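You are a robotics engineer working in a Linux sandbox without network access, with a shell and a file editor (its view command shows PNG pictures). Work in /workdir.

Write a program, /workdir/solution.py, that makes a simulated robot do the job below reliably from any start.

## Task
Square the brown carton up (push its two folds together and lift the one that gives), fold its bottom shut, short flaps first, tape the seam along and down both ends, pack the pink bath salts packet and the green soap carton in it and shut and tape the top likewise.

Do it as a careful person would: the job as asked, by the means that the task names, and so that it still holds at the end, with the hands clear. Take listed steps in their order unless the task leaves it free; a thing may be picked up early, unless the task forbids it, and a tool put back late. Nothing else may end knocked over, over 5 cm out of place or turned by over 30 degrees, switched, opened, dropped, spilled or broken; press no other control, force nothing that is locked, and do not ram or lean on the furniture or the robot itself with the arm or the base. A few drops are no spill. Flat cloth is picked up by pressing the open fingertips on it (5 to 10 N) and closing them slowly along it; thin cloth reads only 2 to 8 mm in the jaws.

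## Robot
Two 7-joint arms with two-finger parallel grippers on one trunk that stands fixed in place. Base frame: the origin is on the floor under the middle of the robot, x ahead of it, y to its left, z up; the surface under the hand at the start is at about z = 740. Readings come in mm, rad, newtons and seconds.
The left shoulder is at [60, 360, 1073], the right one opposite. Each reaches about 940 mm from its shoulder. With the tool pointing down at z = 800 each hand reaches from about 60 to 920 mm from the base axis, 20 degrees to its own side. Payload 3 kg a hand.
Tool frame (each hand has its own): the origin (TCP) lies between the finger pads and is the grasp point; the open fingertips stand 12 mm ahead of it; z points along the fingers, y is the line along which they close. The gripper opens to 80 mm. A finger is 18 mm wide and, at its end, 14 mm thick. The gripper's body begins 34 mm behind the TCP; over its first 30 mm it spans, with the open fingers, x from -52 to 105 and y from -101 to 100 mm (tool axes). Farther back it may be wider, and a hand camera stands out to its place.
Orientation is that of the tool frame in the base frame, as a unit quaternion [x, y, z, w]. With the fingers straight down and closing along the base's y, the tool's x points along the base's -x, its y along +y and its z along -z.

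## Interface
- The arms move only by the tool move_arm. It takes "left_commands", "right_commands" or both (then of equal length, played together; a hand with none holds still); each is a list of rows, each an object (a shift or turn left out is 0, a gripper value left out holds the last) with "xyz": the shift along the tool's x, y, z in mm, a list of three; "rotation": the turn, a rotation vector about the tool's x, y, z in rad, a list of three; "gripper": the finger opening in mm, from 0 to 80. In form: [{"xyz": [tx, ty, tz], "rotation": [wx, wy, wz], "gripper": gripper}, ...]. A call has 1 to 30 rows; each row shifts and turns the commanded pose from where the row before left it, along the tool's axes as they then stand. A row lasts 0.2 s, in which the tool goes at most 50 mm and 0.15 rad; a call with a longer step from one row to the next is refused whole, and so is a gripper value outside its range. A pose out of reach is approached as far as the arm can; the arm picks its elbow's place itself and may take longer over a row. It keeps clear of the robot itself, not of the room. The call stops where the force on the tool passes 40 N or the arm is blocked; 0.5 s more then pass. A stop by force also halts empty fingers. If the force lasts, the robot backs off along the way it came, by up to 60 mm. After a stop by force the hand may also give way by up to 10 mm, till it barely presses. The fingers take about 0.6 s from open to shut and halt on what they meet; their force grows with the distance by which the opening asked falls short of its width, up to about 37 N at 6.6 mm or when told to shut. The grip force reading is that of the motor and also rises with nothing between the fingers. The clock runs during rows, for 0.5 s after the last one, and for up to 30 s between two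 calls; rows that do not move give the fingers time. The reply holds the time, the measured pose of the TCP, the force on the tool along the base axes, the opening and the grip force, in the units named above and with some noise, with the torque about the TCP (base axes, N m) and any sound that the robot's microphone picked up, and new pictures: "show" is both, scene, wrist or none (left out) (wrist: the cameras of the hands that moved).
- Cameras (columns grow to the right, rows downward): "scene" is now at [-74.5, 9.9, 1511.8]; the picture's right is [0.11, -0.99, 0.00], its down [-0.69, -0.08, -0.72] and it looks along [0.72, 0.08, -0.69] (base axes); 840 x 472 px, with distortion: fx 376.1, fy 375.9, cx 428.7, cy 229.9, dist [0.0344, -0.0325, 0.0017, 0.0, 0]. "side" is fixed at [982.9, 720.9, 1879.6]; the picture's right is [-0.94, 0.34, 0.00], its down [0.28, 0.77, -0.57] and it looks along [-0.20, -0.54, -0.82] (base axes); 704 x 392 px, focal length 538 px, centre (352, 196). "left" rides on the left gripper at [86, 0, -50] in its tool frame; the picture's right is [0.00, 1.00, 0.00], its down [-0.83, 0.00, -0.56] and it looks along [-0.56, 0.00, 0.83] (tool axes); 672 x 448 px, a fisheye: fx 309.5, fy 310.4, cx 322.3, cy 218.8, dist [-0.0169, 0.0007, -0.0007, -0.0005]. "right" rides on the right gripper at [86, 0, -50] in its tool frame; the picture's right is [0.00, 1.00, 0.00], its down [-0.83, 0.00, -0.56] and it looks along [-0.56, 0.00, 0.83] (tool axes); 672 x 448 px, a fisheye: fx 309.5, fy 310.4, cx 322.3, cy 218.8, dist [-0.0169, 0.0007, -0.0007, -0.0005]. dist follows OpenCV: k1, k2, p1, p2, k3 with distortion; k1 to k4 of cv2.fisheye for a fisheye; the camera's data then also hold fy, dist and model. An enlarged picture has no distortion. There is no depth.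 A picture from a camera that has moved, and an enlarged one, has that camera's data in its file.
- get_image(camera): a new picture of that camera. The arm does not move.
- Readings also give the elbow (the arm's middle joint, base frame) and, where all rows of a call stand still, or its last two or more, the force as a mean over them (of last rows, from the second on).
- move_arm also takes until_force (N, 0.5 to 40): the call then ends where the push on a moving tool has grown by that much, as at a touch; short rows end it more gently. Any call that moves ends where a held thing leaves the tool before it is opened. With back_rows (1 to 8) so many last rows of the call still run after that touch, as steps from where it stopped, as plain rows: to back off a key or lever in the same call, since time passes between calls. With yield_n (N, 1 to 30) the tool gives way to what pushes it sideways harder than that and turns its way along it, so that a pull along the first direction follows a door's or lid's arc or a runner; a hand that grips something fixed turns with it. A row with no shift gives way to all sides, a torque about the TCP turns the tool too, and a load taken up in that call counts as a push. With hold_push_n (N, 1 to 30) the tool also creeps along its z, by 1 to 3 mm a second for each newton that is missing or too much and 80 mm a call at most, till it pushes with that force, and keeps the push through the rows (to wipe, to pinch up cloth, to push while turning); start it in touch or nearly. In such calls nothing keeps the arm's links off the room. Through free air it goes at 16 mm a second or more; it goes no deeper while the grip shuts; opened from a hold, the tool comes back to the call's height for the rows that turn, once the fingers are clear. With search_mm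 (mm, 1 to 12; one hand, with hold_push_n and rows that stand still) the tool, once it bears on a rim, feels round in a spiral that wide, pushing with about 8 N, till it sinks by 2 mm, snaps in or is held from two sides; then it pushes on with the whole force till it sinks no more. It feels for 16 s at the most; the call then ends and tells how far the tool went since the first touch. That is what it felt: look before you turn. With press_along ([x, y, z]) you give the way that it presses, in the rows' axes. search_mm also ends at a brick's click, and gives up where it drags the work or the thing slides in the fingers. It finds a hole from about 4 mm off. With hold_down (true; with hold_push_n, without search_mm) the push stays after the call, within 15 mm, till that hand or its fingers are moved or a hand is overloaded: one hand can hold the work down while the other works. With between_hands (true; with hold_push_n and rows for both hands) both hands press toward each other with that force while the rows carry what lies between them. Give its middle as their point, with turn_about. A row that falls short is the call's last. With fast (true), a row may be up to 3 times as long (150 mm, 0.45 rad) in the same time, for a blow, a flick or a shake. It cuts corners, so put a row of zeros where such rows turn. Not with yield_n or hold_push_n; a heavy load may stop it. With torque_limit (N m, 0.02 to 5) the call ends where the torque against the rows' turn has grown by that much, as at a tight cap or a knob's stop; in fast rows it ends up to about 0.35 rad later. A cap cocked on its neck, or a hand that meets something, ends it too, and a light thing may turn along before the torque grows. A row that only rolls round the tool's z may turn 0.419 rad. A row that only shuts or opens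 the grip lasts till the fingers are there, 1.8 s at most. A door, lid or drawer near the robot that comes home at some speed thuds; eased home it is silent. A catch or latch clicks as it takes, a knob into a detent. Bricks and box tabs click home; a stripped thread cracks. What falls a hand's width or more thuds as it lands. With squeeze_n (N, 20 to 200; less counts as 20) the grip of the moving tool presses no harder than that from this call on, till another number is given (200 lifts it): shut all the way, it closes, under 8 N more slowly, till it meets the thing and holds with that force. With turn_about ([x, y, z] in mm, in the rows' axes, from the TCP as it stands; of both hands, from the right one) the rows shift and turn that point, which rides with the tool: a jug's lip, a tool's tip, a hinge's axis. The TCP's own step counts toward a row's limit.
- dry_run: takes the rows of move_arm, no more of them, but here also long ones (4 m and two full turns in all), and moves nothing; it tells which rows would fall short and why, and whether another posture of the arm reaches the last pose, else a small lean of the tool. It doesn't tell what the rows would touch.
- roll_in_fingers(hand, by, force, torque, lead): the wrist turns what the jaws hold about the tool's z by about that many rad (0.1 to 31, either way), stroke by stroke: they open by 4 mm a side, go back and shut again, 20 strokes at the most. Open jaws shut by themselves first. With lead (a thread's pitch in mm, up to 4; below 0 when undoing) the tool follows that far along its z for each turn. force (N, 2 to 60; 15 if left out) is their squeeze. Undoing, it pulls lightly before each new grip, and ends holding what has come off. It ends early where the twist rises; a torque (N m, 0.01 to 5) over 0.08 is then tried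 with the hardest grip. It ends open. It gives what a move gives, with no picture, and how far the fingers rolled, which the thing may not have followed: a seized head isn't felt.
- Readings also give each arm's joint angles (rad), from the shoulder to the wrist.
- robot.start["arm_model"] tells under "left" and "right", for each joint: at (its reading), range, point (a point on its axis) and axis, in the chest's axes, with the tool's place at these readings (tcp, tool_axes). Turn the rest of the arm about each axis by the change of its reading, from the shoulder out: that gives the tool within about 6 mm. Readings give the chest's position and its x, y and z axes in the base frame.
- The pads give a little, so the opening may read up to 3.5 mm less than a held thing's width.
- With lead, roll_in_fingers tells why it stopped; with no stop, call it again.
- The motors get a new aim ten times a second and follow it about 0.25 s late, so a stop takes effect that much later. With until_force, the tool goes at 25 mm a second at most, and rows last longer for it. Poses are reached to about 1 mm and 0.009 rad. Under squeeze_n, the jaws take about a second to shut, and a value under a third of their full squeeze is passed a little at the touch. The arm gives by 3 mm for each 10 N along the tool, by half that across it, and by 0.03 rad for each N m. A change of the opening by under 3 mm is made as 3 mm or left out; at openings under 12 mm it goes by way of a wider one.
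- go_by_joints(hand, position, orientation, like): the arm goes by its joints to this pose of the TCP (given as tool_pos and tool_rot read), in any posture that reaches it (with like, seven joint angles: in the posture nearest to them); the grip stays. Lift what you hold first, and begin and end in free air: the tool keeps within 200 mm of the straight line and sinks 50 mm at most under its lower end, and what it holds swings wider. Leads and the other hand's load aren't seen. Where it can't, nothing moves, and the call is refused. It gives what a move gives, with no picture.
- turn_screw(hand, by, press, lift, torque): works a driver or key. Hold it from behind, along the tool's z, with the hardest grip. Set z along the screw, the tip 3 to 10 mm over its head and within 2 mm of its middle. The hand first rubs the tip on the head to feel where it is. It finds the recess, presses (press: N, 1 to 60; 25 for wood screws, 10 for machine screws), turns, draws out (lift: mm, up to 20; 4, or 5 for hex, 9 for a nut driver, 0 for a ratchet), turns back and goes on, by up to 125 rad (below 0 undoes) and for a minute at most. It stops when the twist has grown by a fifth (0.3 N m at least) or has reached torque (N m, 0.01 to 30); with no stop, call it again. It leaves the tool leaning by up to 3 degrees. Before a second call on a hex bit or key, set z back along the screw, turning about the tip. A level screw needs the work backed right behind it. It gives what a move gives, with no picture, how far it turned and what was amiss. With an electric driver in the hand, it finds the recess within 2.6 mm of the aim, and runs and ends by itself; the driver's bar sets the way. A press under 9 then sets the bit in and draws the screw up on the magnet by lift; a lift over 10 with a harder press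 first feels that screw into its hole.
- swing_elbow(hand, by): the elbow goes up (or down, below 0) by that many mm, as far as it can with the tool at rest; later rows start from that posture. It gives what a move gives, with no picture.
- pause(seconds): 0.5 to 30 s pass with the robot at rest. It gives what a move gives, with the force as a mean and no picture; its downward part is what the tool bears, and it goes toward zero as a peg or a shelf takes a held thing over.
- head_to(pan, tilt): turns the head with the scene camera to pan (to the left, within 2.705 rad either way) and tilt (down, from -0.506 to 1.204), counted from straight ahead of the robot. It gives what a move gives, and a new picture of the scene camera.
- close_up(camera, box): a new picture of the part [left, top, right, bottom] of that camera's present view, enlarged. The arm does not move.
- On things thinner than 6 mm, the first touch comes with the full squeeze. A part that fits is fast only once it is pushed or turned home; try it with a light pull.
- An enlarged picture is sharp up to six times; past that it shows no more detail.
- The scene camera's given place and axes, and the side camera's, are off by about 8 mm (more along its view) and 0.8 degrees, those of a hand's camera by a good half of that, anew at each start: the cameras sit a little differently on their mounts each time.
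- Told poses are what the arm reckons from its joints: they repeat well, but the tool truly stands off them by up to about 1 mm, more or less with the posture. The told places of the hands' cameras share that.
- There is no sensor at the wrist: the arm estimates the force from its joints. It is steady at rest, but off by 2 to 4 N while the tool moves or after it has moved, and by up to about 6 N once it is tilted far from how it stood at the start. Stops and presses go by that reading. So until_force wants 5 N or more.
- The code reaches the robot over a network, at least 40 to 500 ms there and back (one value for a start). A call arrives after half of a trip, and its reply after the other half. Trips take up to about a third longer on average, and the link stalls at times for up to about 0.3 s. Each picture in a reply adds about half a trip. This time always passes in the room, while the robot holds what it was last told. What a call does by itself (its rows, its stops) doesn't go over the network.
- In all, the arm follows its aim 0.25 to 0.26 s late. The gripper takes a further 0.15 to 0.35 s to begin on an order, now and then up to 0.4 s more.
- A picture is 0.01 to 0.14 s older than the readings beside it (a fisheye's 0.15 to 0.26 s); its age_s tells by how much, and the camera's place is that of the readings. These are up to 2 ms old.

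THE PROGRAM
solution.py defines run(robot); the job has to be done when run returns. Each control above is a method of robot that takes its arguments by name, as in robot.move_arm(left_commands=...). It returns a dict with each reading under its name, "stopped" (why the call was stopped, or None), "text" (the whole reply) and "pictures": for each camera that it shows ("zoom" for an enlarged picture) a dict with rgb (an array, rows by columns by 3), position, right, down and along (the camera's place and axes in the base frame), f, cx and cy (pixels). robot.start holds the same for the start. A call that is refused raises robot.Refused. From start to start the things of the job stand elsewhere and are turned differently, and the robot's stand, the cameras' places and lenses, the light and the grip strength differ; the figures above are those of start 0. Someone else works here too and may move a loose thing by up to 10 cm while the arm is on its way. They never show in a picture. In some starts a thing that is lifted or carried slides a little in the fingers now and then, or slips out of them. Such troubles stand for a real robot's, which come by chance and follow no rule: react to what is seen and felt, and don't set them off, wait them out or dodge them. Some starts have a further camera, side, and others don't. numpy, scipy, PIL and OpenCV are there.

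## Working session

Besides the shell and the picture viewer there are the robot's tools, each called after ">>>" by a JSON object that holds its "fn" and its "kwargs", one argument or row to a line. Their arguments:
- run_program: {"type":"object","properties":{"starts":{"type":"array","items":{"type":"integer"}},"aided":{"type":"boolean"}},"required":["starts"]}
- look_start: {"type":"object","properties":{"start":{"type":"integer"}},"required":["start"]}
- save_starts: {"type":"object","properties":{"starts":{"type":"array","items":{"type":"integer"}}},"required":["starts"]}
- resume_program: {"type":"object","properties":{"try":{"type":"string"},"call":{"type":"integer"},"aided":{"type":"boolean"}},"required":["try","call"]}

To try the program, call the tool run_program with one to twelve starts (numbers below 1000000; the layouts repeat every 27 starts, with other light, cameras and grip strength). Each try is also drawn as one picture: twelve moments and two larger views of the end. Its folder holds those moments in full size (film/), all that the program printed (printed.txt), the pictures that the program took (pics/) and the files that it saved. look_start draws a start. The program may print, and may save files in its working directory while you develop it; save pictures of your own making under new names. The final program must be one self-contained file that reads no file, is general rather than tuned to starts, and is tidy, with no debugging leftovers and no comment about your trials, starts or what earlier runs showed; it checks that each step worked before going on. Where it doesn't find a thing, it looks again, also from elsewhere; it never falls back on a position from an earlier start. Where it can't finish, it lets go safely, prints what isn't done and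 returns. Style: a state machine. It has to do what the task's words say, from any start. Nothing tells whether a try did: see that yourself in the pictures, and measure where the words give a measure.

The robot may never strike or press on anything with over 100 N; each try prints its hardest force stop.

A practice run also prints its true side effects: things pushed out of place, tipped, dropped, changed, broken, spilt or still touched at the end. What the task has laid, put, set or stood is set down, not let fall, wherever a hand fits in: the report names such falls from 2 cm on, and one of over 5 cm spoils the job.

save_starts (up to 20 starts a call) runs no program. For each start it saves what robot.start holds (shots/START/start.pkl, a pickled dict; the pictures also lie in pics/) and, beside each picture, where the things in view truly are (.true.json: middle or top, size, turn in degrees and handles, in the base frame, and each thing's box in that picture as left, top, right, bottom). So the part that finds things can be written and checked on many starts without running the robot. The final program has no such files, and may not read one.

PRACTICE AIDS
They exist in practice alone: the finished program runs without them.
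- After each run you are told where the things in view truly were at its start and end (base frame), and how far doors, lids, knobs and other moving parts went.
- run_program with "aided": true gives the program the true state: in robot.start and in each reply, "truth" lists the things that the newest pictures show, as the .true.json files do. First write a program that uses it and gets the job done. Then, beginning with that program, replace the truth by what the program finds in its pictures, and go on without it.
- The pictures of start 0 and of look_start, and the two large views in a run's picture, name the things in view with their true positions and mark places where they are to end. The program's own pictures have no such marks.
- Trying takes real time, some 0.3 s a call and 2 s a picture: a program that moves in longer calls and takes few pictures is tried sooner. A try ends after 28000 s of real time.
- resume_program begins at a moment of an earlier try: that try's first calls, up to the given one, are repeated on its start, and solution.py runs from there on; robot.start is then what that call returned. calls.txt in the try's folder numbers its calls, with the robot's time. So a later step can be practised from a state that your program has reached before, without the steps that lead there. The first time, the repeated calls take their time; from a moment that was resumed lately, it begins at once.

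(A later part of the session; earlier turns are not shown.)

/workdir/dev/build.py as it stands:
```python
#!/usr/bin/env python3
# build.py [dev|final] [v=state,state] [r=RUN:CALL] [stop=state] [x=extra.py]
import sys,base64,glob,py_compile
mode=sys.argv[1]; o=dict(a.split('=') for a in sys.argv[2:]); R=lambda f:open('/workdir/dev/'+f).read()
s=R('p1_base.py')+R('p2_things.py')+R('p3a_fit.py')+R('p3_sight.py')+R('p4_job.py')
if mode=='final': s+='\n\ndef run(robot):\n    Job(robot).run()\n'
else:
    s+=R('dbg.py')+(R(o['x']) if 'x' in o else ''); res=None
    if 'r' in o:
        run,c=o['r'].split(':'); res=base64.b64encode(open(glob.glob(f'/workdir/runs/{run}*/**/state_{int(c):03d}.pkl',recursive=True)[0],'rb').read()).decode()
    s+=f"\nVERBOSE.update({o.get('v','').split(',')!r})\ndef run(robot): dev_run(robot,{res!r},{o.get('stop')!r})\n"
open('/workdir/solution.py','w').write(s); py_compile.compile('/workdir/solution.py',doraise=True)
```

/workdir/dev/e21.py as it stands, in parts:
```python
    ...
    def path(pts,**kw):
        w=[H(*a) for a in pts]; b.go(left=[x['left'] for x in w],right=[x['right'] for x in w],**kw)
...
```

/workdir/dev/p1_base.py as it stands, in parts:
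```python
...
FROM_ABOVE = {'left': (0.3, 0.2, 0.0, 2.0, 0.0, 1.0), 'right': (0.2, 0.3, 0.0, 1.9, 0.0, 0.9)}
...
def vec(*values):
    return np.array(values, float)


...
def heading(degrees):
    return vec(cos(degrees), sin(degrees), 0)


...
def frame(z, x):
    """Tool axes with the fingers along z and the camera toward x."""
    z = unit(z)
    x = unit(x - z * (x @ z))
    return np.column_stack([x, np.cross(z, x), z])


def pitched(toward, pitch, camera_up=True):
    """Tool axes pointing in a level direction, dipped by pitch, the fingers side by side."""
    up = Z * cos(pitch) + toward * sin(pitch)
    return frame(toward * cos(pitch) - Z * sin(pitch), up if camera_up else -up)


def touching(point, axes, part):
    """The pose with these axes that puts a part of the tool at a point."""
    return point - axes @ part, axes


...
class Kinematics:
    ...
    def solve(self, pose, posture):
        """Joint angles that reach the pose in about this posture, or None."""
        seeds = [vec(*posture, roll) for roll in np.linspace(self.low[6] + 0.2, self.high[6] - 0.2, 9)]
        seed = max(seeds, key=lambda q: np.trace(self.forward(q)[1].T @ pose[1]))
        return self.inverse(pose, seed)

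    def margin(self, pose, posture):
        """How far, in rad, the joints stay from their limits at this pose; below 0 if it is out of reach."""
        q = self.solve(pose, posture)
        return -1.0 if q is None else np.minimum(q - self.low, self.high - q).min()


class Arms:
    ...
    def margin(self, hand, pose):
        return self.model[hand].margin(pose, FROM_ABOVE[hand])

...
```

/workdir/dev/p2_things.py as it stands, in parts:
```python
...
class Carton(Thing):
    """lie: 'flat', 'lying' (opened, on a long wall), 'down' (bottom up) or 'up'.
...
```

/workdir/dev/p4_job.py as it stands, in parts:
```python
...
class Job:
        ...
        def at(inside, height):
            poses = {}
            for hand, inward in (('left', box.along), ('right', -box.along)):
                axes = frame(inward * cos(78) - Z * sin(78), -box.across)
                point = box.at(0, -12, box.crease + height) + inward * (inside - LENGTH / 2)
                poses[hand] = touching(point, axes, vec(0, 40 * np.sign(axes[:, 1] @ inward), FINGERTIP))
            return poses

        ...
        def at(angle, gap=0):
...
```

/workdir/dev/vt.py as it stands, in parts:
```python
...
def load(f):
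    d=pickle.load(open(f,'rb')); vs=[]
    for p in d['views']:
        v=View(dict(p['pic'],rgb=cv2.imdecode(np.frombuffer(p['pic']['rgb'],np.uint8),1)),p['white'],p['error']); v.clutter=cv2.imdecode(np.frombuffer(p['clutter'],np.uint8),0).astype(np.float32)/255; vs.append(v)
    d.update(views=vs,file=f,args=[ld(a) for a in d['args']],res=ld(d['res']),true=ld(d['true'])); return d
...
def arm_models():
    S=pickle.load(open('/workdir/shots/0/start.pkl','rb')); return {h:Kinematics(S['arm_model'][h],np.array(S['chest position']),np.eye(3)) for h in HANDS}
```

View /tmp/a.png

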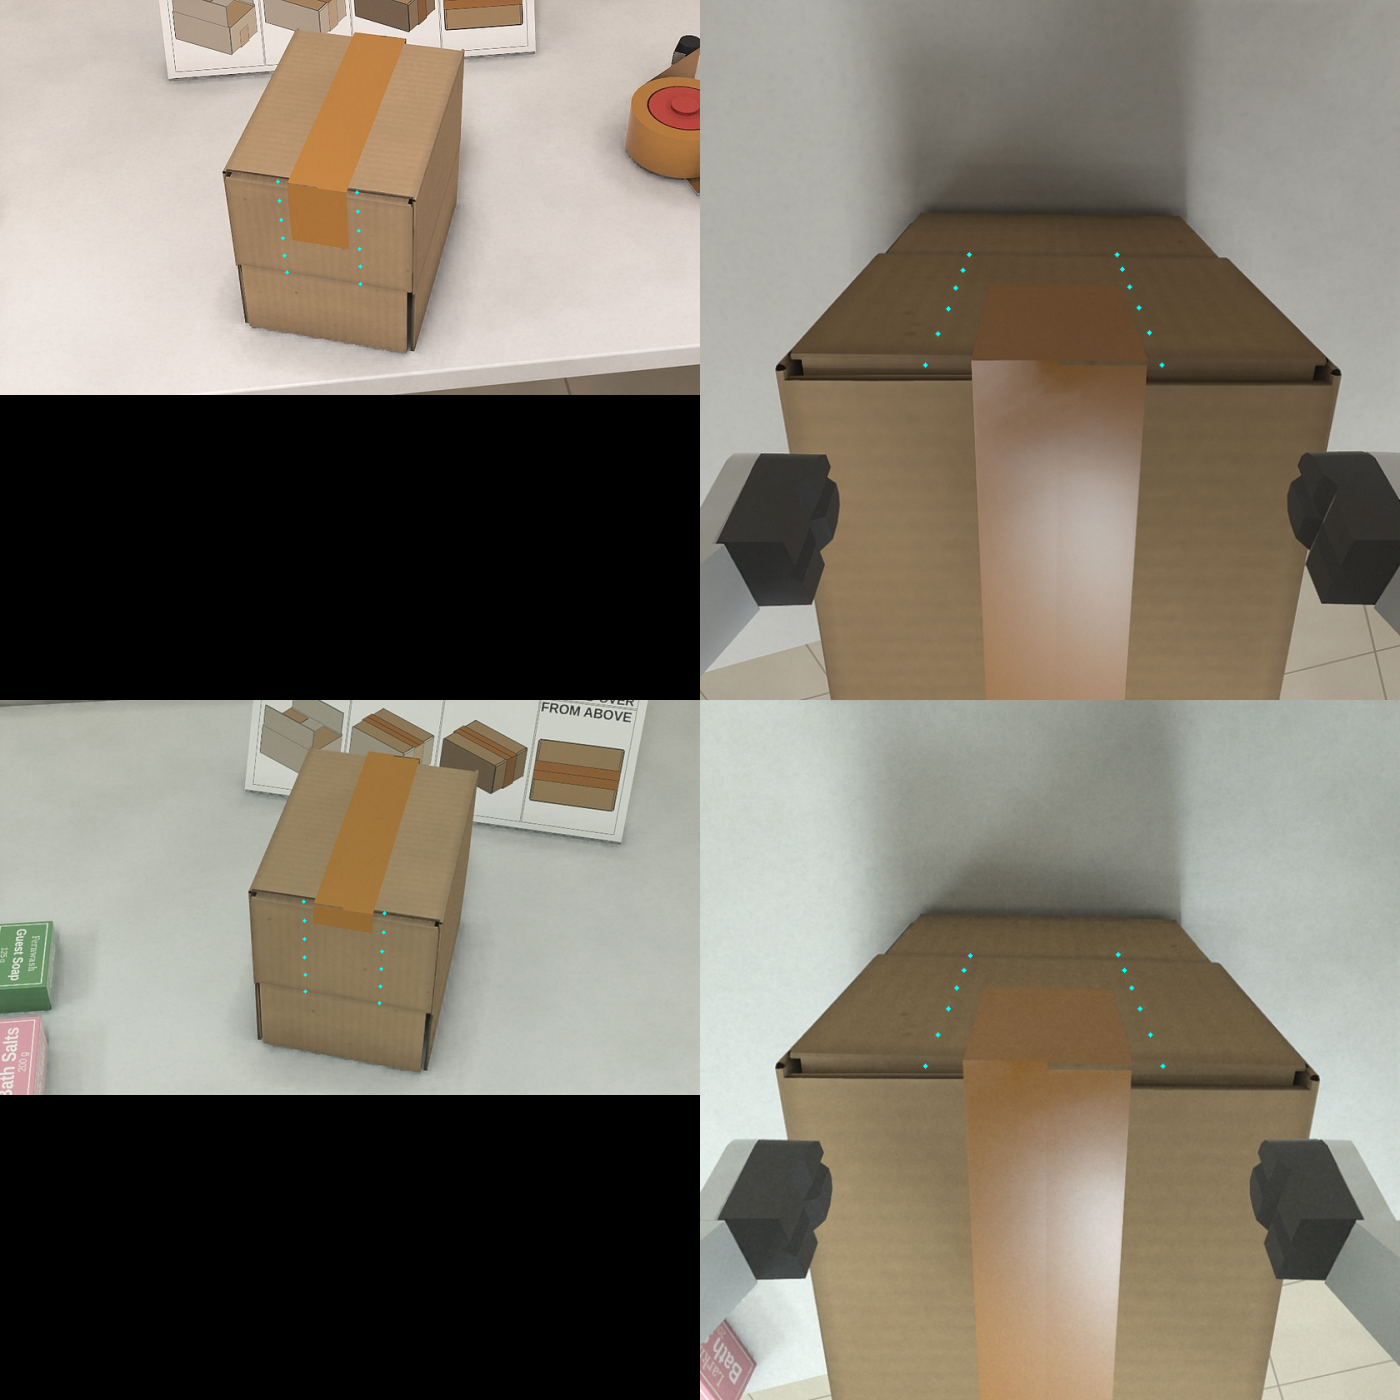

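```bash
cd /workdir/dev; cat > /tmp/t.py <<'EOF'
import sys; sys.path.insert(0,'/workdir/dev')
from vt import *
M=arm_models()
for lie in('down','up'):
  for x,y in((590,-70),(640,-130),(680,-130),(712,-70),(712,-130)):
      box=Carton(x,y,-20,lie)
      P=[touching(box.at(-25,0,box.lid-7),pitched(box.along,76,False),vec(6,0,12))]+[touching(box.at(a,0,box.lid+h),pitched(heading(box.yaw+t),76,True),vec(-6,0,12)) for a,t,h in((25,0,-7),(25,0,60),(40,0,-7),(25,-20,-7))]
      print(lie,x,y,[float(round(M['left'].margin(p,FROM_ABOVE['left']),2)) for p in P],M['left'].solve(P[0],FROM_ABOVE['left']),M['left'].solve(P[1],FROM_ABOVE['left']))
print(M['left'].low,M['left'].high)
for h in range(-180,180,15):
  print(h,[float(round(M['right'].margin((vec(x,y,766),frame(-Z,heading(h))),FROM_ABOVE['right']),2)) for x,y in((600,-450),(750,-450),(850,-540))],end='; ')
import json,glob
R=[]
for s in range(27):
  S=pickle.load(open(f'/workdir/shots/{s}/start.pkl','rb'))
  g=[t for f in glob.glob(f'/workdir/shots/{s}/pics/*.true.json') for t in (lambda j:j if isinstance(j,list) else j.get('things',[]))(json.load(open(f))) if t['name'].startswith('red')]
  R.append((s,g[0]['centre'][:2],g[0]['yaw']) if g else (s,))
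print(R)
EOF
python3 /tmp/t.py
```

```text
down 590 -70 [1.08, 0.98, 0.96, 0.96, 0.57] [ 0.63  0.42  0.08  1.96 -0.22  0.54  0.52] [ 0.61  0.55  0.08  1.75 -0.2   0.62 -2.67]
down 640 -130 [1.09, 0.94, 0.96, 0.88, 0.58] [ 0.67  0.63  0.07  1.6  -0.2   0.69  0.51] [ 0.65  0.79  0.08  1.33 -0.19  0.8  -2.68]
down 680 -130 [1.0, 0.8, 0.87, 0.72, 0.53] [ 0.65  0.73  0.06  1.43 -0.17  0.75  0.45] [ 0.63  0.92  0.06  1.1  -0.16  0.9  -2.74]
down 712 -70 [1.03, 0.81, 0.8, 0.78, 0.45] [ 0.57  0.7   0.03  1.5  -0.12  0.71  0.33] [ 0.55  0.88  0.06  1.18 -0.13  0.85 -2.84]
down 712 -130 [0.9, 0.64, 0.57, -1.0, 0.49] [ 0.63  0.82  0.05  1.27 -0.15  0.82  0.4 ] [ 0.62  1.09  0.05  0.8  -0.13  1.02 -2.79]
up 590 -70 [0.98, 1.0, 0.98, 0.98, 0.6] [ 0.68  0.56  0.01  1.95 -0.23  0.4   0.54] [ 0.64  0.68  0.04  1.75 -0.21  0.49 -2.65]
up 640 -130 [0.97, 0.82, 0.93, 0.77, 0.59] [ 0.69  0.76  0.03  1.6  -0.2   0.57  0.52] [ 0.66  0.91  0.05  1.33 -0.19  0.69 -2.67]
up 680 -130 [0.88, 0.69, 0.79, 0.61, 0.54] [ 0.67  0.85  0.03  1.43 -0.17  0.64  0.45] [ 0.65  1.03  0.04  1.09 -0.15  0.79 -2.74]
up 712 -70 [0.91, 0.74, 0.81, 0.67, 0.45] [ 0.59  0.82  0.01  1.5  -0.12  0.6   0.34] [ 0.56  0.99  0.04  1.17 -0.13  0.74 -2.83]
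up 712 -130 [0.79, 0.53, 0.63, -1.0, 0.49] [ 0.65  0.94  0.02  1.27 -0.14  0.71  0.4 ] [ 0.63  1.2   0.03  0.79 -0.12  0.92 -2.79]
[-2.86 -1.73 -2.86  0.1  -2.86 -0.58 -3.65] [2.86 1.73 2.86 3.04 2.86 3.12 2.08]
-180 [0.84, 0.85, -1.0]; -165 [0.84, 0.85, -1.0]; -150 [0.84, 0.85, -1.0]; -135 [0.84, 0.85, -1.0]; -120 [0.84, 0.85, -1.0]; -105 [0.84, 0.85, -1.0]; -90 [0.84, 0.85, -1.0]; -75 [0.84, 0.85, -1.0]; -60 [0.84, 0.85, -1.0]; -45 [0.84, 0.85, -1.0]; -30 [0.84, 0.85, -1.0]; -15 [0.59, 0.63, -1.0]; 0 [0.43, 0.43, -1.0]; 15 [0.33, 0.32, -1.0]; 30 [0.34, 0.22, -1.0]; 45 [0.22, 0.03, -1.0]; 60 [0.42, 0.34, -1.0]; 75 [0.58, 0.5, -1.0]; 90 [0.78, 0.71, -1.0]; 105 [0.85, 0.85, -1.0]; 120 [0.84, 0.85, -1.0]; 135 [0.84, 0.85, -1.0]; 150 [0.84, 0.85, -1.0]; 165 [0.84, 0.85, -1.0]; [(0,), (1, [671.0, -532.0], 36.0), (2, [744.0, -586.0], 10.0), (3, [736.0, -423.0], 6.0), (4, [794.0, -436.0], 10.0), (5,), (6,), (7, [687.0, -602.0], 31.0), (8, [767.0, -630.0], 26.0), (9,), (10, [798.0, -484.0], -1.0), (11, [747.0, -393.0], 8.0), (12, [775.0, -534.0], 16.0), (13,), (14,), (15,), (16, [753.0, -522.0], -6.0), (17,), (18, [624.0, -537.0], 14.0), (19,), (20, [645.0, -495.0], 14.0), (21, [789.0, -429.0], 20.0), (22,), (23, [722.0, -407.0], 1.0), (24, [736.0, -569.0], 25.0), (25, [741.0, -604.0], -17.0), (26, [707.0, -585.0], 6.0)]
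```

```bash
cd /workdir/dev; ./build.py dev stop=clear_space
```

```text
(no output)
```

>>> {"fn": "run_program", "kwargs": {
  "starts": [6,9,13,14,15,17,19,22],
  "aided": true
}}

```text
start 6: the program ran to its end; ended at 23 s after 23 calls; force stops 0; side effects: none; picture: runs/049_start6/film.png
truly, at the start (base frame, mm): brown carton middle [605.0, -125.0, 742.0], turned -90.0 degrees; pink bath salts packet middle [731.0, 152.0, 761.0], turned 136.0 degrees; brown carton inside top [560.0, -125.0, 818.0], turned -90.0 degrees; green soap carton middle [546.0, 199.0, 756.0], turned -108.0 degrees; brown carton back bottom flap middle [516.0, -275.0, 751.0], turned to 0.0 degrees (shut 90.0, open 0.0); brown carton front bottom flap middle [516.0, -125.0, 742.0], turned to 0.0 degrees (shut 90.0, open 0.0); brown carton back wall middle [605.0, -275.0, 751.0], turned to 178.0 degrees (shut 90.0, open 0.0); brown carton left bottom flap middle [520.0, -95.0, 748.0], turned to 0.0 degrees (shut 90.0, open 0.0); brown carton left wall middle [605.0, -95.0, 748.0], turned to 2.0 degrees (shut 90.0, open 0.0); brown carton left top flap middle [690.0, -95.0, 748.0], turned to 0.0 degrees (shut 90.0, open 0.0); brown carton back top flap middle [694.0, -275.0, 751.0], turned to 0.0 degrees (shut 90.0, open 0.0); brown carton front top flap middle [694.0, -125.0, 742.0], turned to 0.0 degrees (shut 90.0, open 0.0)
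truly, at the end (base frame, mm): brown carton middle [605.0, -125.0, 742.0], turned -90.0 degrees; pink bath salts packet middle [731.0, 152.0, 761.0], turned 136.0 degrees; brown carton inside top [560.0, -125.0, 818.0], turned -90.0 degrees; green soap carton middle [546.0, 199.0, 756.0], turned -108.0 degrees; red tape gun middle [644.0, -536.0, 769.0], turned 10.0 degrees
truly, parts that move: brown carton back bottom flap turns from 90 (shut) to 0 (open) degrees: 0 at the start, 0 to 0 on the way, 0 at the end; brown carton front bottom flap turns from 90 (shut) to 0 (open) degrees: 0 at the start, 0 to 0 on the way, 0 at the end; brown carton back wall turns from 90 (shut) to 0 (open) degrees: 178 at the start, 178 to 178 on the way, 178 at the end; brown carton left bottom flap turns from 90 (shut) to 0 (open) degrees: 0 at the start, 0 to 0 on the way, 0 at the end; brown carton left wall turns from 90 (shut) to 0 (open) degrees: 2 at the start, 2 to 2 on the way, 2 at the end; brown carton left top flap turns from 90 (shut) to 0 (open) degrees: 0 at the start, 0 to 0 on the way, 0 at the end; brown carton back top flap turns from 90 (shut) to 0 (open) degrees: 0 at the start, 0 to 0 on the way, 0 at the end; brown carton front top flap turns from 90 (shut) to 0 (open) degrees: 0 at the start, 0 to 0 on the way, 0 at the end
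The carton is packed, and taped at the bottom and the top.

start 9: the program ran to its end; ended at 31 s after 23 calls; force stops 0; side effects: none; picture: runs/049_start9/film.png
truly, at the start (base frame, mm): brown carton middle [732.0, -274.0, 742.0], turned -80.0 degrees; pink bath salts packet middle [787.0, 87.0, 761.0], turned 42.0 degrees; brown carton inside top [688.0, -282.0, 818.0], turned -80.0 degrees; green soap carton middle [630.0, -27.0, 756.0], turned 11.0 degrees; brown carton back bottom flap middle [670.0, -437.0, 751.0], turned to 0.0 degrees (shut 90.0, open 0.0); brown carton front bottom flap middle [644.0, -289.0, 742.0], turned to 0.0 degrees (shut 90.0, open 0.0); brown carton left bottom flap middle [643.0, -259.0, 748.0], turned to 0.0 degrees (shut 90.0, open 0.0); brown carton right bottom flap middle [679.0, -466.0, 744.0], turned to -0.0 degrees (shut 90.0, open 0.0); brown carton back wall middle [758.0, -421.0, 751.0], turned to 178.0 degrees (shut 90.0, open 0.0); brown carton left wall middle [726.0, -244.0, 748.0], turned to 2.0 degrees (shut 90.0, open 0.0); brown carton right wall middle [763.0, -451.0, 744.0], turned to 2.0 degrees (shut 90.0, open 0.0)
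truly, at the end (base frame, mm): brown carton middle [732.0, -274.0, 742.0], turned -80.0 degrees; pink bath salts packet middle [787.0, 87.0, 761.0], turned 42.0 degrees; brown carton inside top [688.0, -282.0, 818.0], turned -80.0 degrees; green soap carton middle [630.0, -27.0, 756.0], turned 11.0 degrees
truly, parts that move: brown carton back bottom flap turns from 90 (shut) to 0 (open) degrees: 0 at the start, 0 to 0 on the way, 0 at the end; brown carton front bottom flap turns from 90 (shut) to 0 (open) degrees: 0 at the start, 0 to 0 on the way, 0 at the end; brown carton left bottom flap turns from 90 (shut) to 0 (open) degrees: 0 at the start, 0 to 0 on the way, 0 at the end; brown carton right bottom flap turns from 90 (shut) to 0 (open) degrees: -0 at the start, -0 to -0 on the way, -0 at the end; brown carton back wall turns from 90 (shut) to 0 (open) degrees: 178 at the start, 178 to 178 on the way, 178 at the end; brown carton left wall turns from 90 (shut) to 0 (open) degrees: 2 at the start, 2 to 2 on the way, 2 at the end; brown carton right wall turns from 90 (shut) to 0 (open) degrees: 2 at the start, 2 to 2 on the way, 2 at the end; brown carton left top flap turns from 90 (shut) to 0 (open) degrees: 0 at the start, 0 to 0 on the way, 0 at the end
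The carton is packed, and taped at the bottom and the top.

start 13: the program ran to its end; ended at 21 s after 23 calls; force stops 0; side effects: none; picture: runs/049_start13/film.png
truly, at the start (base frame, mm): brown carton middle [706.0, -154.0, 742.0], turned -117.0 degrees; pink bath salts packet middle [747.0, 141.0, 761.0], turned -121.0 degrees; brown carton inside top [666.0, -134.0, 818.0], turned -117.0 degrees; green soap carton middle [862.0, 55.0, 756.0], turned 90.0 degrees; brown carton back bottom flap middle [559.0, -248.0, 751.0], turned to 0.0 degrees (shut 90.0, open 0.0); brown carton right bottom flap middle [549.0, -277.0, 744.0], turned to -0.0 degrees (shut 90.0, open 0.0); brown carton back wall middle [638.0, -288.0, 751.0], turned to 178.0 degrees (shut 90.0, open 0.0); brown carton front bottom flap middle [626.0, -115.0, 742.0], turned to 0.0 degrees (shut 90.0, open 0.0); brown carton left bottom flap middle [643.0, -89.0, 748.0], turned to 0.0 degrees (shut 90.0, open 0.0); brown carton back top flap middle [718.0, -328.0, 751.0], turned to 0.0 degrees (shut 90.0, open 0.0); brown carton left wall middle [719.0, -128.0, 748.0], turned to 2.0 degrees (shut 90.0, open 0.0); brown carton front top flap middle [785.0, -194.0, 742.0], turned to 0.0 degrees (shut 90.0, open 0.0); brown carton left top flap middle [795.0, -166.0, 748.0], turned to 0.0 degrees (shut 90.0, open 0.0)
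truly, at the end (base frame, mm): brown carton middle [706.0, -154.0, 742.0], turned -117.0 degrees; pink bath salts packet middle [747.0, 141.0, 761.0], turned -121.0 degrees; brown carton inside top [666.0, -134.0, 818.0], turned -117.0 degrees; green soap carton middle [862.0, 55.0, 756.0], turned 90.0 degrees
truly, parts that move: brown carton back bottom flap turns from 90 (shut) to 0 (open) degrees: 0 at the start, 0 to 0 on the way, 0 at the end; brown carton right bottom flap turns from 90 (shut) to 0 (open) degrees: -0 at the start, -0 to -0 on the way, -0 at the end; brown carton back wall turns from 90 (shut) to 0 (open) degrees: 178 at the start, 178 to 178 on the way, 178 at the end; brown carton front bottom flap turns from 90 (shut) to 0 (open) degrees: 0 at the start, 0 to 0 on the way, 0 at the end; brown carton left bottom flap turns from 90 (shut) to 0 (open) degrees: 0 at the start, 0 to 0 on the way, 0 at the end; brown carton back top flap turns from 90 (shut) to 0 (open) degrees: 0 at the start, 0 to 0 on the way, 0 at the end; brown carton left wall turns from 90 (shut) to 0 (open) degrees: 2 at the start, 2 to 2 on the way, 2 at the end; brown carton front top flap turns from 90 (shut) to 0 (open) degrees: 0 at the start, 0 to 0 on the way, 0 at the end
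The carton is packed, and taped at the bottom and the top.

start 14: the program ran to its end; ended at 29 s after 23 calls; force stops 0; side effects: none; picture: runs/049_start14/film.png
truly, at the start (base frame, mm): brown carton middle [744.0, -117.0, 742.0], turned -86.0 degrees; pink bath salts packet middle [754.0, 86.0, 761.0], turned -32.0 degrees; brown carton inside top [699.0, -120.0, 818.0], turned -86.0 degrees; green soap carton middle [587.0, 136.0, 756.0], turned 9.0 degrees; brown carton back bottom flap middle [665.0, -272.0, 751.0], turned to 0.0 degrees (shut 90.0, open 0.0); brown carton right bottom flap middle [671.0, -302.0, 744.0], turned to -0.0 degrees (shut 90.0, open 0.0); brown carton front bottom flap middle [655.0, -123.0, 742.0], turned to 0.0 degrees (shut 90.0, open 0.0); brown carton left bottom flap middle [657.0, -92.0, 748.0], turned to 0.0 degrees (shut 90.0, open 0.0); brown carton left wall middle [742.0, -87.0, 748.0], turned to 2.0 degrees (shut 90.0, open 0.0); brown carton back wall middle [753.0, -266.0, 751.0], turned to 178.0 degrees (shut 90.0, open 0.0); brown carton left top flap middle [826.0, -81.0, 748.0], turned to 0.0 degrees (shut 90.0, open 0.0)
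truly, at the end (base frame, mm): brown carton middle [744.0, -117.0, 742.0], turned -86.0 degrees; pink bath salts packet middle [754.0, 86.0, 761.0], turned -32.0 degrees; brown carton inside top [699.0, -120.0, 818.0], turned -86.0 degrees; green soap carton middle [587.0, 136.0, 756.0], turned 9.0 degrees
truly, parts that move: brown carton back bottom flap turns from 90 (shut) to 0 (open) degrees: 0 at the start, 0 to 0 on the way, 0 at the end; brown carton right bottom flap turns from 90 (shut) to 0 (open) degrees: -0 at the start, -0 to -0 on the way, -0 at the end; brown carton front bottom flap turns from 90 (shut) to 0 (open) degrees: 0 at the start, 0 to 0 on the way, 0 at the end; brown carton left bottom flap turns from 90 (shut) to 0 (open) degrees: 0 at the start, 0 to 0 on the way, 0 at the end; brown carton left wall turns from 90 (shut) to 0 (open) degrees: 2 at the start, 2 to 2 on the way, 2 at the end; brown carton back wall turns from 90 (shut) to 0 (open) degrees: 178 at the start, 178 to 178 on the way, 178 at the end; brown carton left top flap turns from 90 (shut) to 0 (open) degrees: 0 at the start, 0 to 0 on the way, 0 at the end; brown carton right wall turns from 90 (shut) to 0 (open) degrees: 2 at the start, 2 to 2 on the way, 2 at the end
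The carton is packed, and taped at the bottom and the top.

start 15: the program ran to its end; ended at 23 s after 23 calls; force stops 0; side effects: none; picture: runs/049_start15/film.png
truly, at the start (base frame, mm): brown carton middle [682.0, -39.0, 742.0], turned -98.0 degrees; pink bath salts packet middle [600.0, 187.0, 761.0], turned -8.0 degrees; brown carton inside top [638.0, -33.0, 818.0], turned -98.0 degrees; green soap carton middle [515.0, 67.0, 756.0], turned -102.0 degrees; brown carton back bottom flap middle [574.0, -175.0, 751.0], turned to 0.0 degrees (shut 90.0, open 0.0); brown carton right bottom flap middle [574.0, -206.0, 744.0], turned to -0.0 degrees (shut 90.0, open 0.0); brown carton back wall middle [662.0, -188.0, 751.0], turned to 178.0 degrees (shut 90.0, open 0.0); brown carton right wall middle [658.0, -218.0, 744.0], turned to 2.0 degrees (shut 90.0, open 0.0); brown carton front bottom flap middle [594.0, -27.0, 742.0], turned to 0.0 degrees (shut 90.0, open 0.0); brown carton left bottom flap middle [602.0, 2.0, 748.0], turned to 0.0 degrees (shut 90.0, open 0.0); brown carton left wall middle [687.0, -9.0, 748.0], turned to 2.0 degrees (shut 90.0, open 0.0); brown carton back top flap middle [750.0, -200.0, 751.0], turned to 0.0 degrees (shut 90.0, open 0.0); brown carton front top flap middle [770.0, -51.0, 742.0], turned to 0.0 degrees (shut 90.0, open 0.0); brown carton left top flap middle [771.0, -21.0, 748.0], turned to 0.0 degrees (shut 90.0, open 0.0)
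truly, at the end (base frame, mm): brown carton middle [682.0, -39.0, 742.0], turned -98.0 degrees; pink bath salts packet middle [600.0, 187.0, 761.0], turned -8.0 degrees; brown carton inside top [638.0, -33.0, 818.0], turned -98.0 degrees; green soap carton middle [515.0, 67.0, 756.0], turned -102.0 degrees
truly, parts that move: brown carton back bottom flap turns from 90 (shut) to 0 (open) degrees: 0 at the start, 0 to 0 on the way, 0 at the end; brown carton right bottom flap turns from 90 (shut) to 0 (open) degrees: -0 at the start, -0 to -0 on the way, -0 at the end; brown carton back wall turns from 90 (shut) to 0 (open) degrees: 178 at the start, 178 to 178 on the way, 178 at the end; brown carton right wall turns from 90 (shut) to 0 (open) degrees: 2 at the start, 2 to 2 on the way, 2 at the end; brown carton front bottom flap turns from 90 (shut) to 0 (open) degrees: 0 at the start, 0 to 0 on the way, 0 at the end; brown carton left bottom flap turns from 90 (shut) to 0 (open) degrees: 0 at the start, 0 to 0 on the way, 0 at the end; brown carton left wall turns from 90 (shut) to 0 (open) degrees: 2 at the start, 2 to 2 on the way, 2 at the end; brown carton back top flap turns from 90 (shut) to 0 (open) degrees: 0 at the start, 0 to 0 on the way, 0 at the end
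The carton is packed, and taped at the bottom and the top.

start 17: the program ran to its end; ended at 24 s after 23 calls; force stops 0; side effects: none; picture: runs/049_start17/film.png
truly, at the start (base frame, mm): pink bath salts packet middle [705.0, 87.0, 761.0], turned 105.0 degrees; brown carton inside top [646.0, -110.0, 818.0], turned -128.0 degrees; green soap carton middle [552.0, 119.0, 756.0], turned -49.0 degrees; brown carton back wall middle [588.0, -256.0, 751.0], turned to 178.0 degrees (shut 90.0, open 0.0); brown carton back bottom flap middle [519.0, -201.0, 751.0], turned to 0.0 degrees (shut 90.0, open 0.0); brown carton right bottom flap middle [503.0, -227.0, 744.0], turned to -0.0 degrees (shut 90.0, open 0.0); brown carton back top flap middle [658.0, -310.0, 751.0], turned to 0.0 degrees (shut 90.0, open 0.0); brown carton front bottom flap middle [611.0, -83.0, 742.0], turned to 0.0 degrees (shut 90.0, open 0.0); brown carton left wall middle [700.0, -114.0, 748.0], turned to 2.0 degrees (shut 90.0, open 0.0); brown carton front top flap middle [751.0, -193.0, 742.0], turned to 0.0 degrees (shut 90.0, open 0.0); brown carton left bottom flap middle [633.0, -62.0, 748.0], turned to 0.0 degrees (shut 90.0, open 0.0); brown carton left top flap middle [766.0, -166.0, 748.0], turned to 0.0 degrees (shut 90.0, open 0.0)
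truly, at the end (base frame, mm): pink bath salts packet middle [705.0, 87.0, 761.0], turned 105.0 degrees; brown carton inside top [646.0, -110.0, 818.0], turned -128.0 degrees; green soap carton middle [552.0, 119.0, 756.0], turned -49.0 degrees
truly, parts that move: brown carton back wall turns from 90 (shut) to 0 (open) degrees: 178 at the start, 178 to 178 on the way, 178 at the end; brown carton back bottom flap turns from 90 (shut) to 0 (open) degrees: 0 at the start, 0 to 0 on the way, 0 at the end; brown carton right bottom flap turns from 90 (shut) to 0 (open) degrees: -0 at the start, -0 to -0 on the way, -0 at the end; brown carton back top flap turns from 90 (shut) to 0 (open) degrees: 0 at the start, 0 to 0 on the way, 0 at the end; brown carton front bottom flap turns from 90 (shut) to 0 (open) degrees: 0 at the start, 0 to 0 on the way, 0 at the end; brown carton left wall turns from 90 (shut) to 0 (open) degrees: 2 at the start, 2 to 2 on the way, 2 at the end; brown carton front top flap turns from 90 (shut) to 0 (open) degrees: 0 at the start, 0 to 0 on the way, 0 at the end; brown carton left bottom flap turns from 90 (shut) to 0 (open) degrees: 0 at the start, 0 to 0 on the way, 0 at the end
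The carton is packed, and taped at the bottom and the top.

start 19: the program ran to its end; ended at 28 s after 24 calls; force stops 0; side effects: none; picture: runs/049_start19/film.png
truly, at the start (base frame, mm): brown carton middle [657.0, -44.0, 742.0], turned -80.0 degrees; pink bath salts packet middle [800.0, 167.0, 761.0], turned 73.0 degrees; brown carton inside top [613.0, -52.0, 818.0], turned -80.0 degrees; green soap carton middle [666.0, 152.0, 756.0], turned -123.0 degrees; brown carton back bottom flap middle [595.0, -207.0, 751.0], turned to 0.0 degrees (shut 90.0, open 0.0); brown carton back wall middle [682.0, -192.0, 751.0], turned to 178.0 degrees (shut 90.0, open 0.0); brown carton front bottom flap middle [569.0, -59.0, 742.0], turned to 0.0 degrees (shut 90.0, open 0.0); brown carton left bottom flap middle [568.0, -29.0, 748.0], turned to 0.0 degrees (shut 90.0, open 0.0); brown carton left wall middle [652.0, -14.0, 748.0], turned to 2.0 degrees (shut 90.0, open 0.0); brown carton back top flap middle [770.0, -177.0, 751.0], turned to 0.0 degrees (shut 90.0, open 0.0); brown carton front top flap middle [744.0, -29.0, 742.0], turned to 0.0 degrees (shut 90.0, open 0.0); brown carton left top flap middle [736.0, 0.0, 748.0], turned to 0.0 degrees (shut 90.0, open 0.0)
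truly, at the end (base frame, mm): brown carton middle [657.0, -44.0, 742.0], turned -80.0 degrees; pink bath salts packet middle [800.0, 167.0, 761.0], turned 73.0 degrees; brown carton inside top [613.0, -52.0, 818.0], turned -80.0 degrees; green soap carton middle [666.0, 152.0, 756.0], turned -123.0 degrees
truly, parts that move: brown carton back bottom flap turns from 90 (shut) to 0 (open) degrees: 0 at the start, 0 to 0 on the way, 0 at the end; brown carton back wall turns from 90 (shut) to 0 (open) degrees: 178 at the start, 178 to 178 on the way, 178 at the end; brown carton front bottom flap turns from 90 (shut) to 0 (open) degrees: 0 at the start, 0 to 0 on the way, 0 at the end; brown carton left bottom flap turns from 90 (shut) to 0 (open) degrees: 0 at the start, 0 to 0 on the way, 0 at the end; brown carton left wall turns from 90 (shut) to 0 (open) degrees: 2 at the start, 2 to 2 on the way, 2 at the end; brown carton back top flap turns from 90 (shut) to 0 (open) degrees: 0 at the start, 0 to 0 on the way, 0 at the end; brown carton front top flap turns from 90 (shut) to 0 (open) degrees: 0 at the start, 0 to 0 on the way, 0 at the end; brown carton left top flap turns from 90 (shut) to 0 (open) degrees: 0 at the start, 0 to 0 on the way, 0 at the end
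The carton is packed, and taped at the bottom and the top.

start 22: the program ran to its end; ended at 26 s after 23 calls; force stops 0; side effects: none; picture: runs/049_start22/film.png
truly, at the start (base frame, mm): brown carton middle [634.0, -224.0, 742.0], turned -87.0 degrees; pink bath salts packet middle [833.0, 138.0, 761.0], turned 56.0 degrees; brown carton inside top [589.0, -226.0, 818.0], turned -87.0 degrees; green soap carton middle [715.0, 94.0, 756.0], turned 107.0 degrees; brown carton back bottom flap middle [552.0, -378.0, 751.0], turned to 0.0 degrees (shut 90.0, open 0.0); brown carton front bottom flap middle [545.0, -229.0, 742.0], turned to 0.0 degrees (shut 90.0, open 0.0); brown carton back wall middle [641.0, -374.0, 751.0], turned to 178.0 degrees (shut 90.0, open 0.0); brown carton left bottom flap middle [547.0, -198.0, 748.0], turned to 0.0 degrees (shut 90.0, open 0.0); brown carton right wall middle [642.0, -404.0, 744.0], turned to 2.0 degrees (shut 90.0, open 0.0); brown carton left wall middle [632.0, -194.0, 748.0], turned to 2.0 degrees (shut 90.0, open 0.0); brown carton back top flap middle [730.0, -370.0, 751.0], turned to 0.0 degrees (shut 90.0, open 0.0); brown carton front top flap middle [722.0, -220.0, 742.0], turned to 0.0 degrees (shut 90.0, open 0.0); brown carton left top flap middle [717.0, -190.0, 748.0], turned to 0.0 degrees (shut 90.0, open 0.0)
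truly, at the end (base frame, mm): brown carton middle [634.0, -224.0, 742.0], turned -87.0 degrees; pink bath salts packet middle [833.0, 138.0, 761.0], turned 56.0 degrees; brown carton inside top [589.0, -226.0, 818.0], turned -87.0 degrees; green soap carton middle [715.0, 94.0, 756.0], turned 107.0 degrees; brown carton back bottom flap middle [552.0, -378.0, 751.0], turned to 0.0 degrees (shut 90.0, open 0.0)
truly, parts that move: brown carton back bottom flap turns from 90 (shut) to 0 (open) degrees: 0 at the start, 0 to 0 on the way, 0 at the end; brown carton front bottom flap turns from 90 (shut) to 0 (open) degrees: 0 at the start, 0 to 0 on the way, 0 at the end; brown carton back wall turns from 90 (shut) to 0 (open) degrees: 178 at the start, 178 to 178 on the way, 178 at the end; brown carton left bottom flap turns from 90 (shut) to 0 (open) degrees: 0 at the start, 0 to 0 on the way, 0 at the end; brown carton right wall turns from 90 (shut) to 0 (open) degrees: 2 at the start, 2 to 2 on the way, 2 at the end; brown carton left wall turns from 90 (shut) to 0 (open) degrees: 2 at the start, 2 to 2 on the way, 2 at the end; brown carton back top flap turns from 90 (shut) to 0 (open) degrees: 0 at the start, 0 to 0 on the way, 0 at the end; brown carton front top flap turns from 90 (shut) to 0 (open) degrees: 0 at the start, 0 to 0 on the way, 0 at the end
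The carton is packed, and taped at the bottom and the top.
```

```bash
cd /workdir/runs; for d in 049*; do echo $d; grep -E "calib|find|survey R|TROUBLE" $d/log.txt | sed 's/np.float64//g; s/flat c90 L0,0 S0,0//; s/views[23]//' | cut -c4-120 | paste -sd';' ; done
```

```text
049_start13
calibrate [ 1.1  8.6 -5.4  0.  -0.7 -0.2] q0.93;#14 find carton 672,-222 y-116.6  q0.99  | d 0.1,-1.3,0.4;#17 find gun 834,-625 y17.1 q0.78  ;#20 find pink 747,141 y59.1 105,52,42 q1.00  | d -0.5,-0.1,0.1;#23 find green 862,55 y90.4 90,54,32 q1.00  | d 0.3,-0.2,0.4;#23 survey Room(near=(513.0), far=(959.0), left=(434.0))
049_start14
calibrate [-5.2 -1.6  8.1  0.4  0.5  0.6] q0.93;#14 find carton 749,-192 y-86.3  q0.98  | d -0.4,0.2,-0.3;#17 find gun 763,-559 y17.7 q0.77  ;#20 find pink 755,86 y-31.2 105,52,42 q1.00  | d 0.8,-0.1,0.8;#23 find green 588,137 y9.0 90,54,32 q1.00  | d 0.8,0.6,-0.0;#23 survey Room(near=(516.0), far=(963.0), left=(485.0))
049_start15
calibrate [ 3.3  9.9 -4.1 -0.2  0.4  0.4] q0.94;#14 find carton 673,-114 y-97.9  q0.94  | d 1.1,-0.7,0.1;#17 find gun 718,-501 y-3.1 q0.76  ;#20 find pink 601,187 y-7.8 105,52,42 q0.96  | d 1.1,-0.4,0.2;#23 find green 516,67 y78.2 90,54,32 q1.00  | d 1.0,-0.1,0.2;#23 survey Room(near=(420.0), far=(879.0), left=(533.0))
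049_start17
calibrate [ -2.5  -1.6 -11.5   0.1   0.8  -0.1] q0.93;#14 find carton 635,-198 y-128.0  q1.00  | d 0.6,-0.9,-0.0;#17 find gun 800,-558 y-4.3 q0.71  ;#20 find pink 706,86 y-74.8 105,52,42 q1.00  | d 0.6,-0.9,0.2;#23 find green 552,118 y-48.9 90,54,32 q1.00  | d 0.5,-1.2,0.1;#23 survey Room(near=(468.0), far=(885.0), left=(482.0))
049_start19
calibrate [-3.3  0.1  1.2 -0.   0.4  0.5] q0.94;#15 find carton 670,-118 y-80.2  q0.98  | d 0.3,-0.1,-0.2;#18 find gun 776,-455 y-1.4 q0.73  ;#21 find pink 800,167 y72.7 105,52,42 q1.00  | d 0.4,-0.4,-0.3;#24 find green 667,152 y56.0 90,54,32 q1.00  | d 0.8,0.1,-1.0;#24 survey Room(near=(516.0), far=(971.0), left=(533.0))
049_start22
calibrate [-7.2  2.9  9.7 -0.  -0.7 -0.1] q0.92;#14 find carton 637,-299 y-87.1  q0.95  | d -0.7,-0.5,-0.1;#17 find gun 795,-625 y9.7 q0.78  ;#20 find pink 832,139 y56.0 105,52,42 q1.00  | d -0.9,0.8,0.0;#23 find green 714,94 y-73.2 90,54,32 q1.00  | d -0.5,-0.2,-0.2;#23 survey Room(near=(510.0), far=(909.0), left=(434.0))
049_start6
calibrate [ 3.9 -2.9 13.5  0.7 -0.2 -0.8] q0.94;#14 find carton 606,-200 y-90.1  q0.99  | d 0.9,-0.1,-0.1;#17 find gun 646,-536 y9.9 q0.79  | d 1.9,0.4,-0.1;#20 find pink 732,152 y-43.4 105,52,42 q1.00  | d 0.9,-0.2,0.6;#23 find green 548,199 y72.1 90,54,32 q1.00  | d 1.6,-0.2,0.1;#23 survey Room(near=(411.0), far=(897.0), left=(479.0))
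049_start9
calibrate [-1.6 -0.7  9.   0.1  0.5 -0.7] q0.94;#14 find carton 745,-349 y-80.0  q0.95  | d 0.1,-0.9,-0.0;#17 find gun 827,-615 y28.6 q0.78  ;#20 find pink 787,87 y41.2 105,52,42 q1.00  | d 0.2,-0.3,-0.8;#23 find green 631,-27 y10.8 90,54,32 q0.74  | d 0.6,0.0,-0.2;#23 survey Room(near=(561.0), far=(1005.0), left=(374.0))
```

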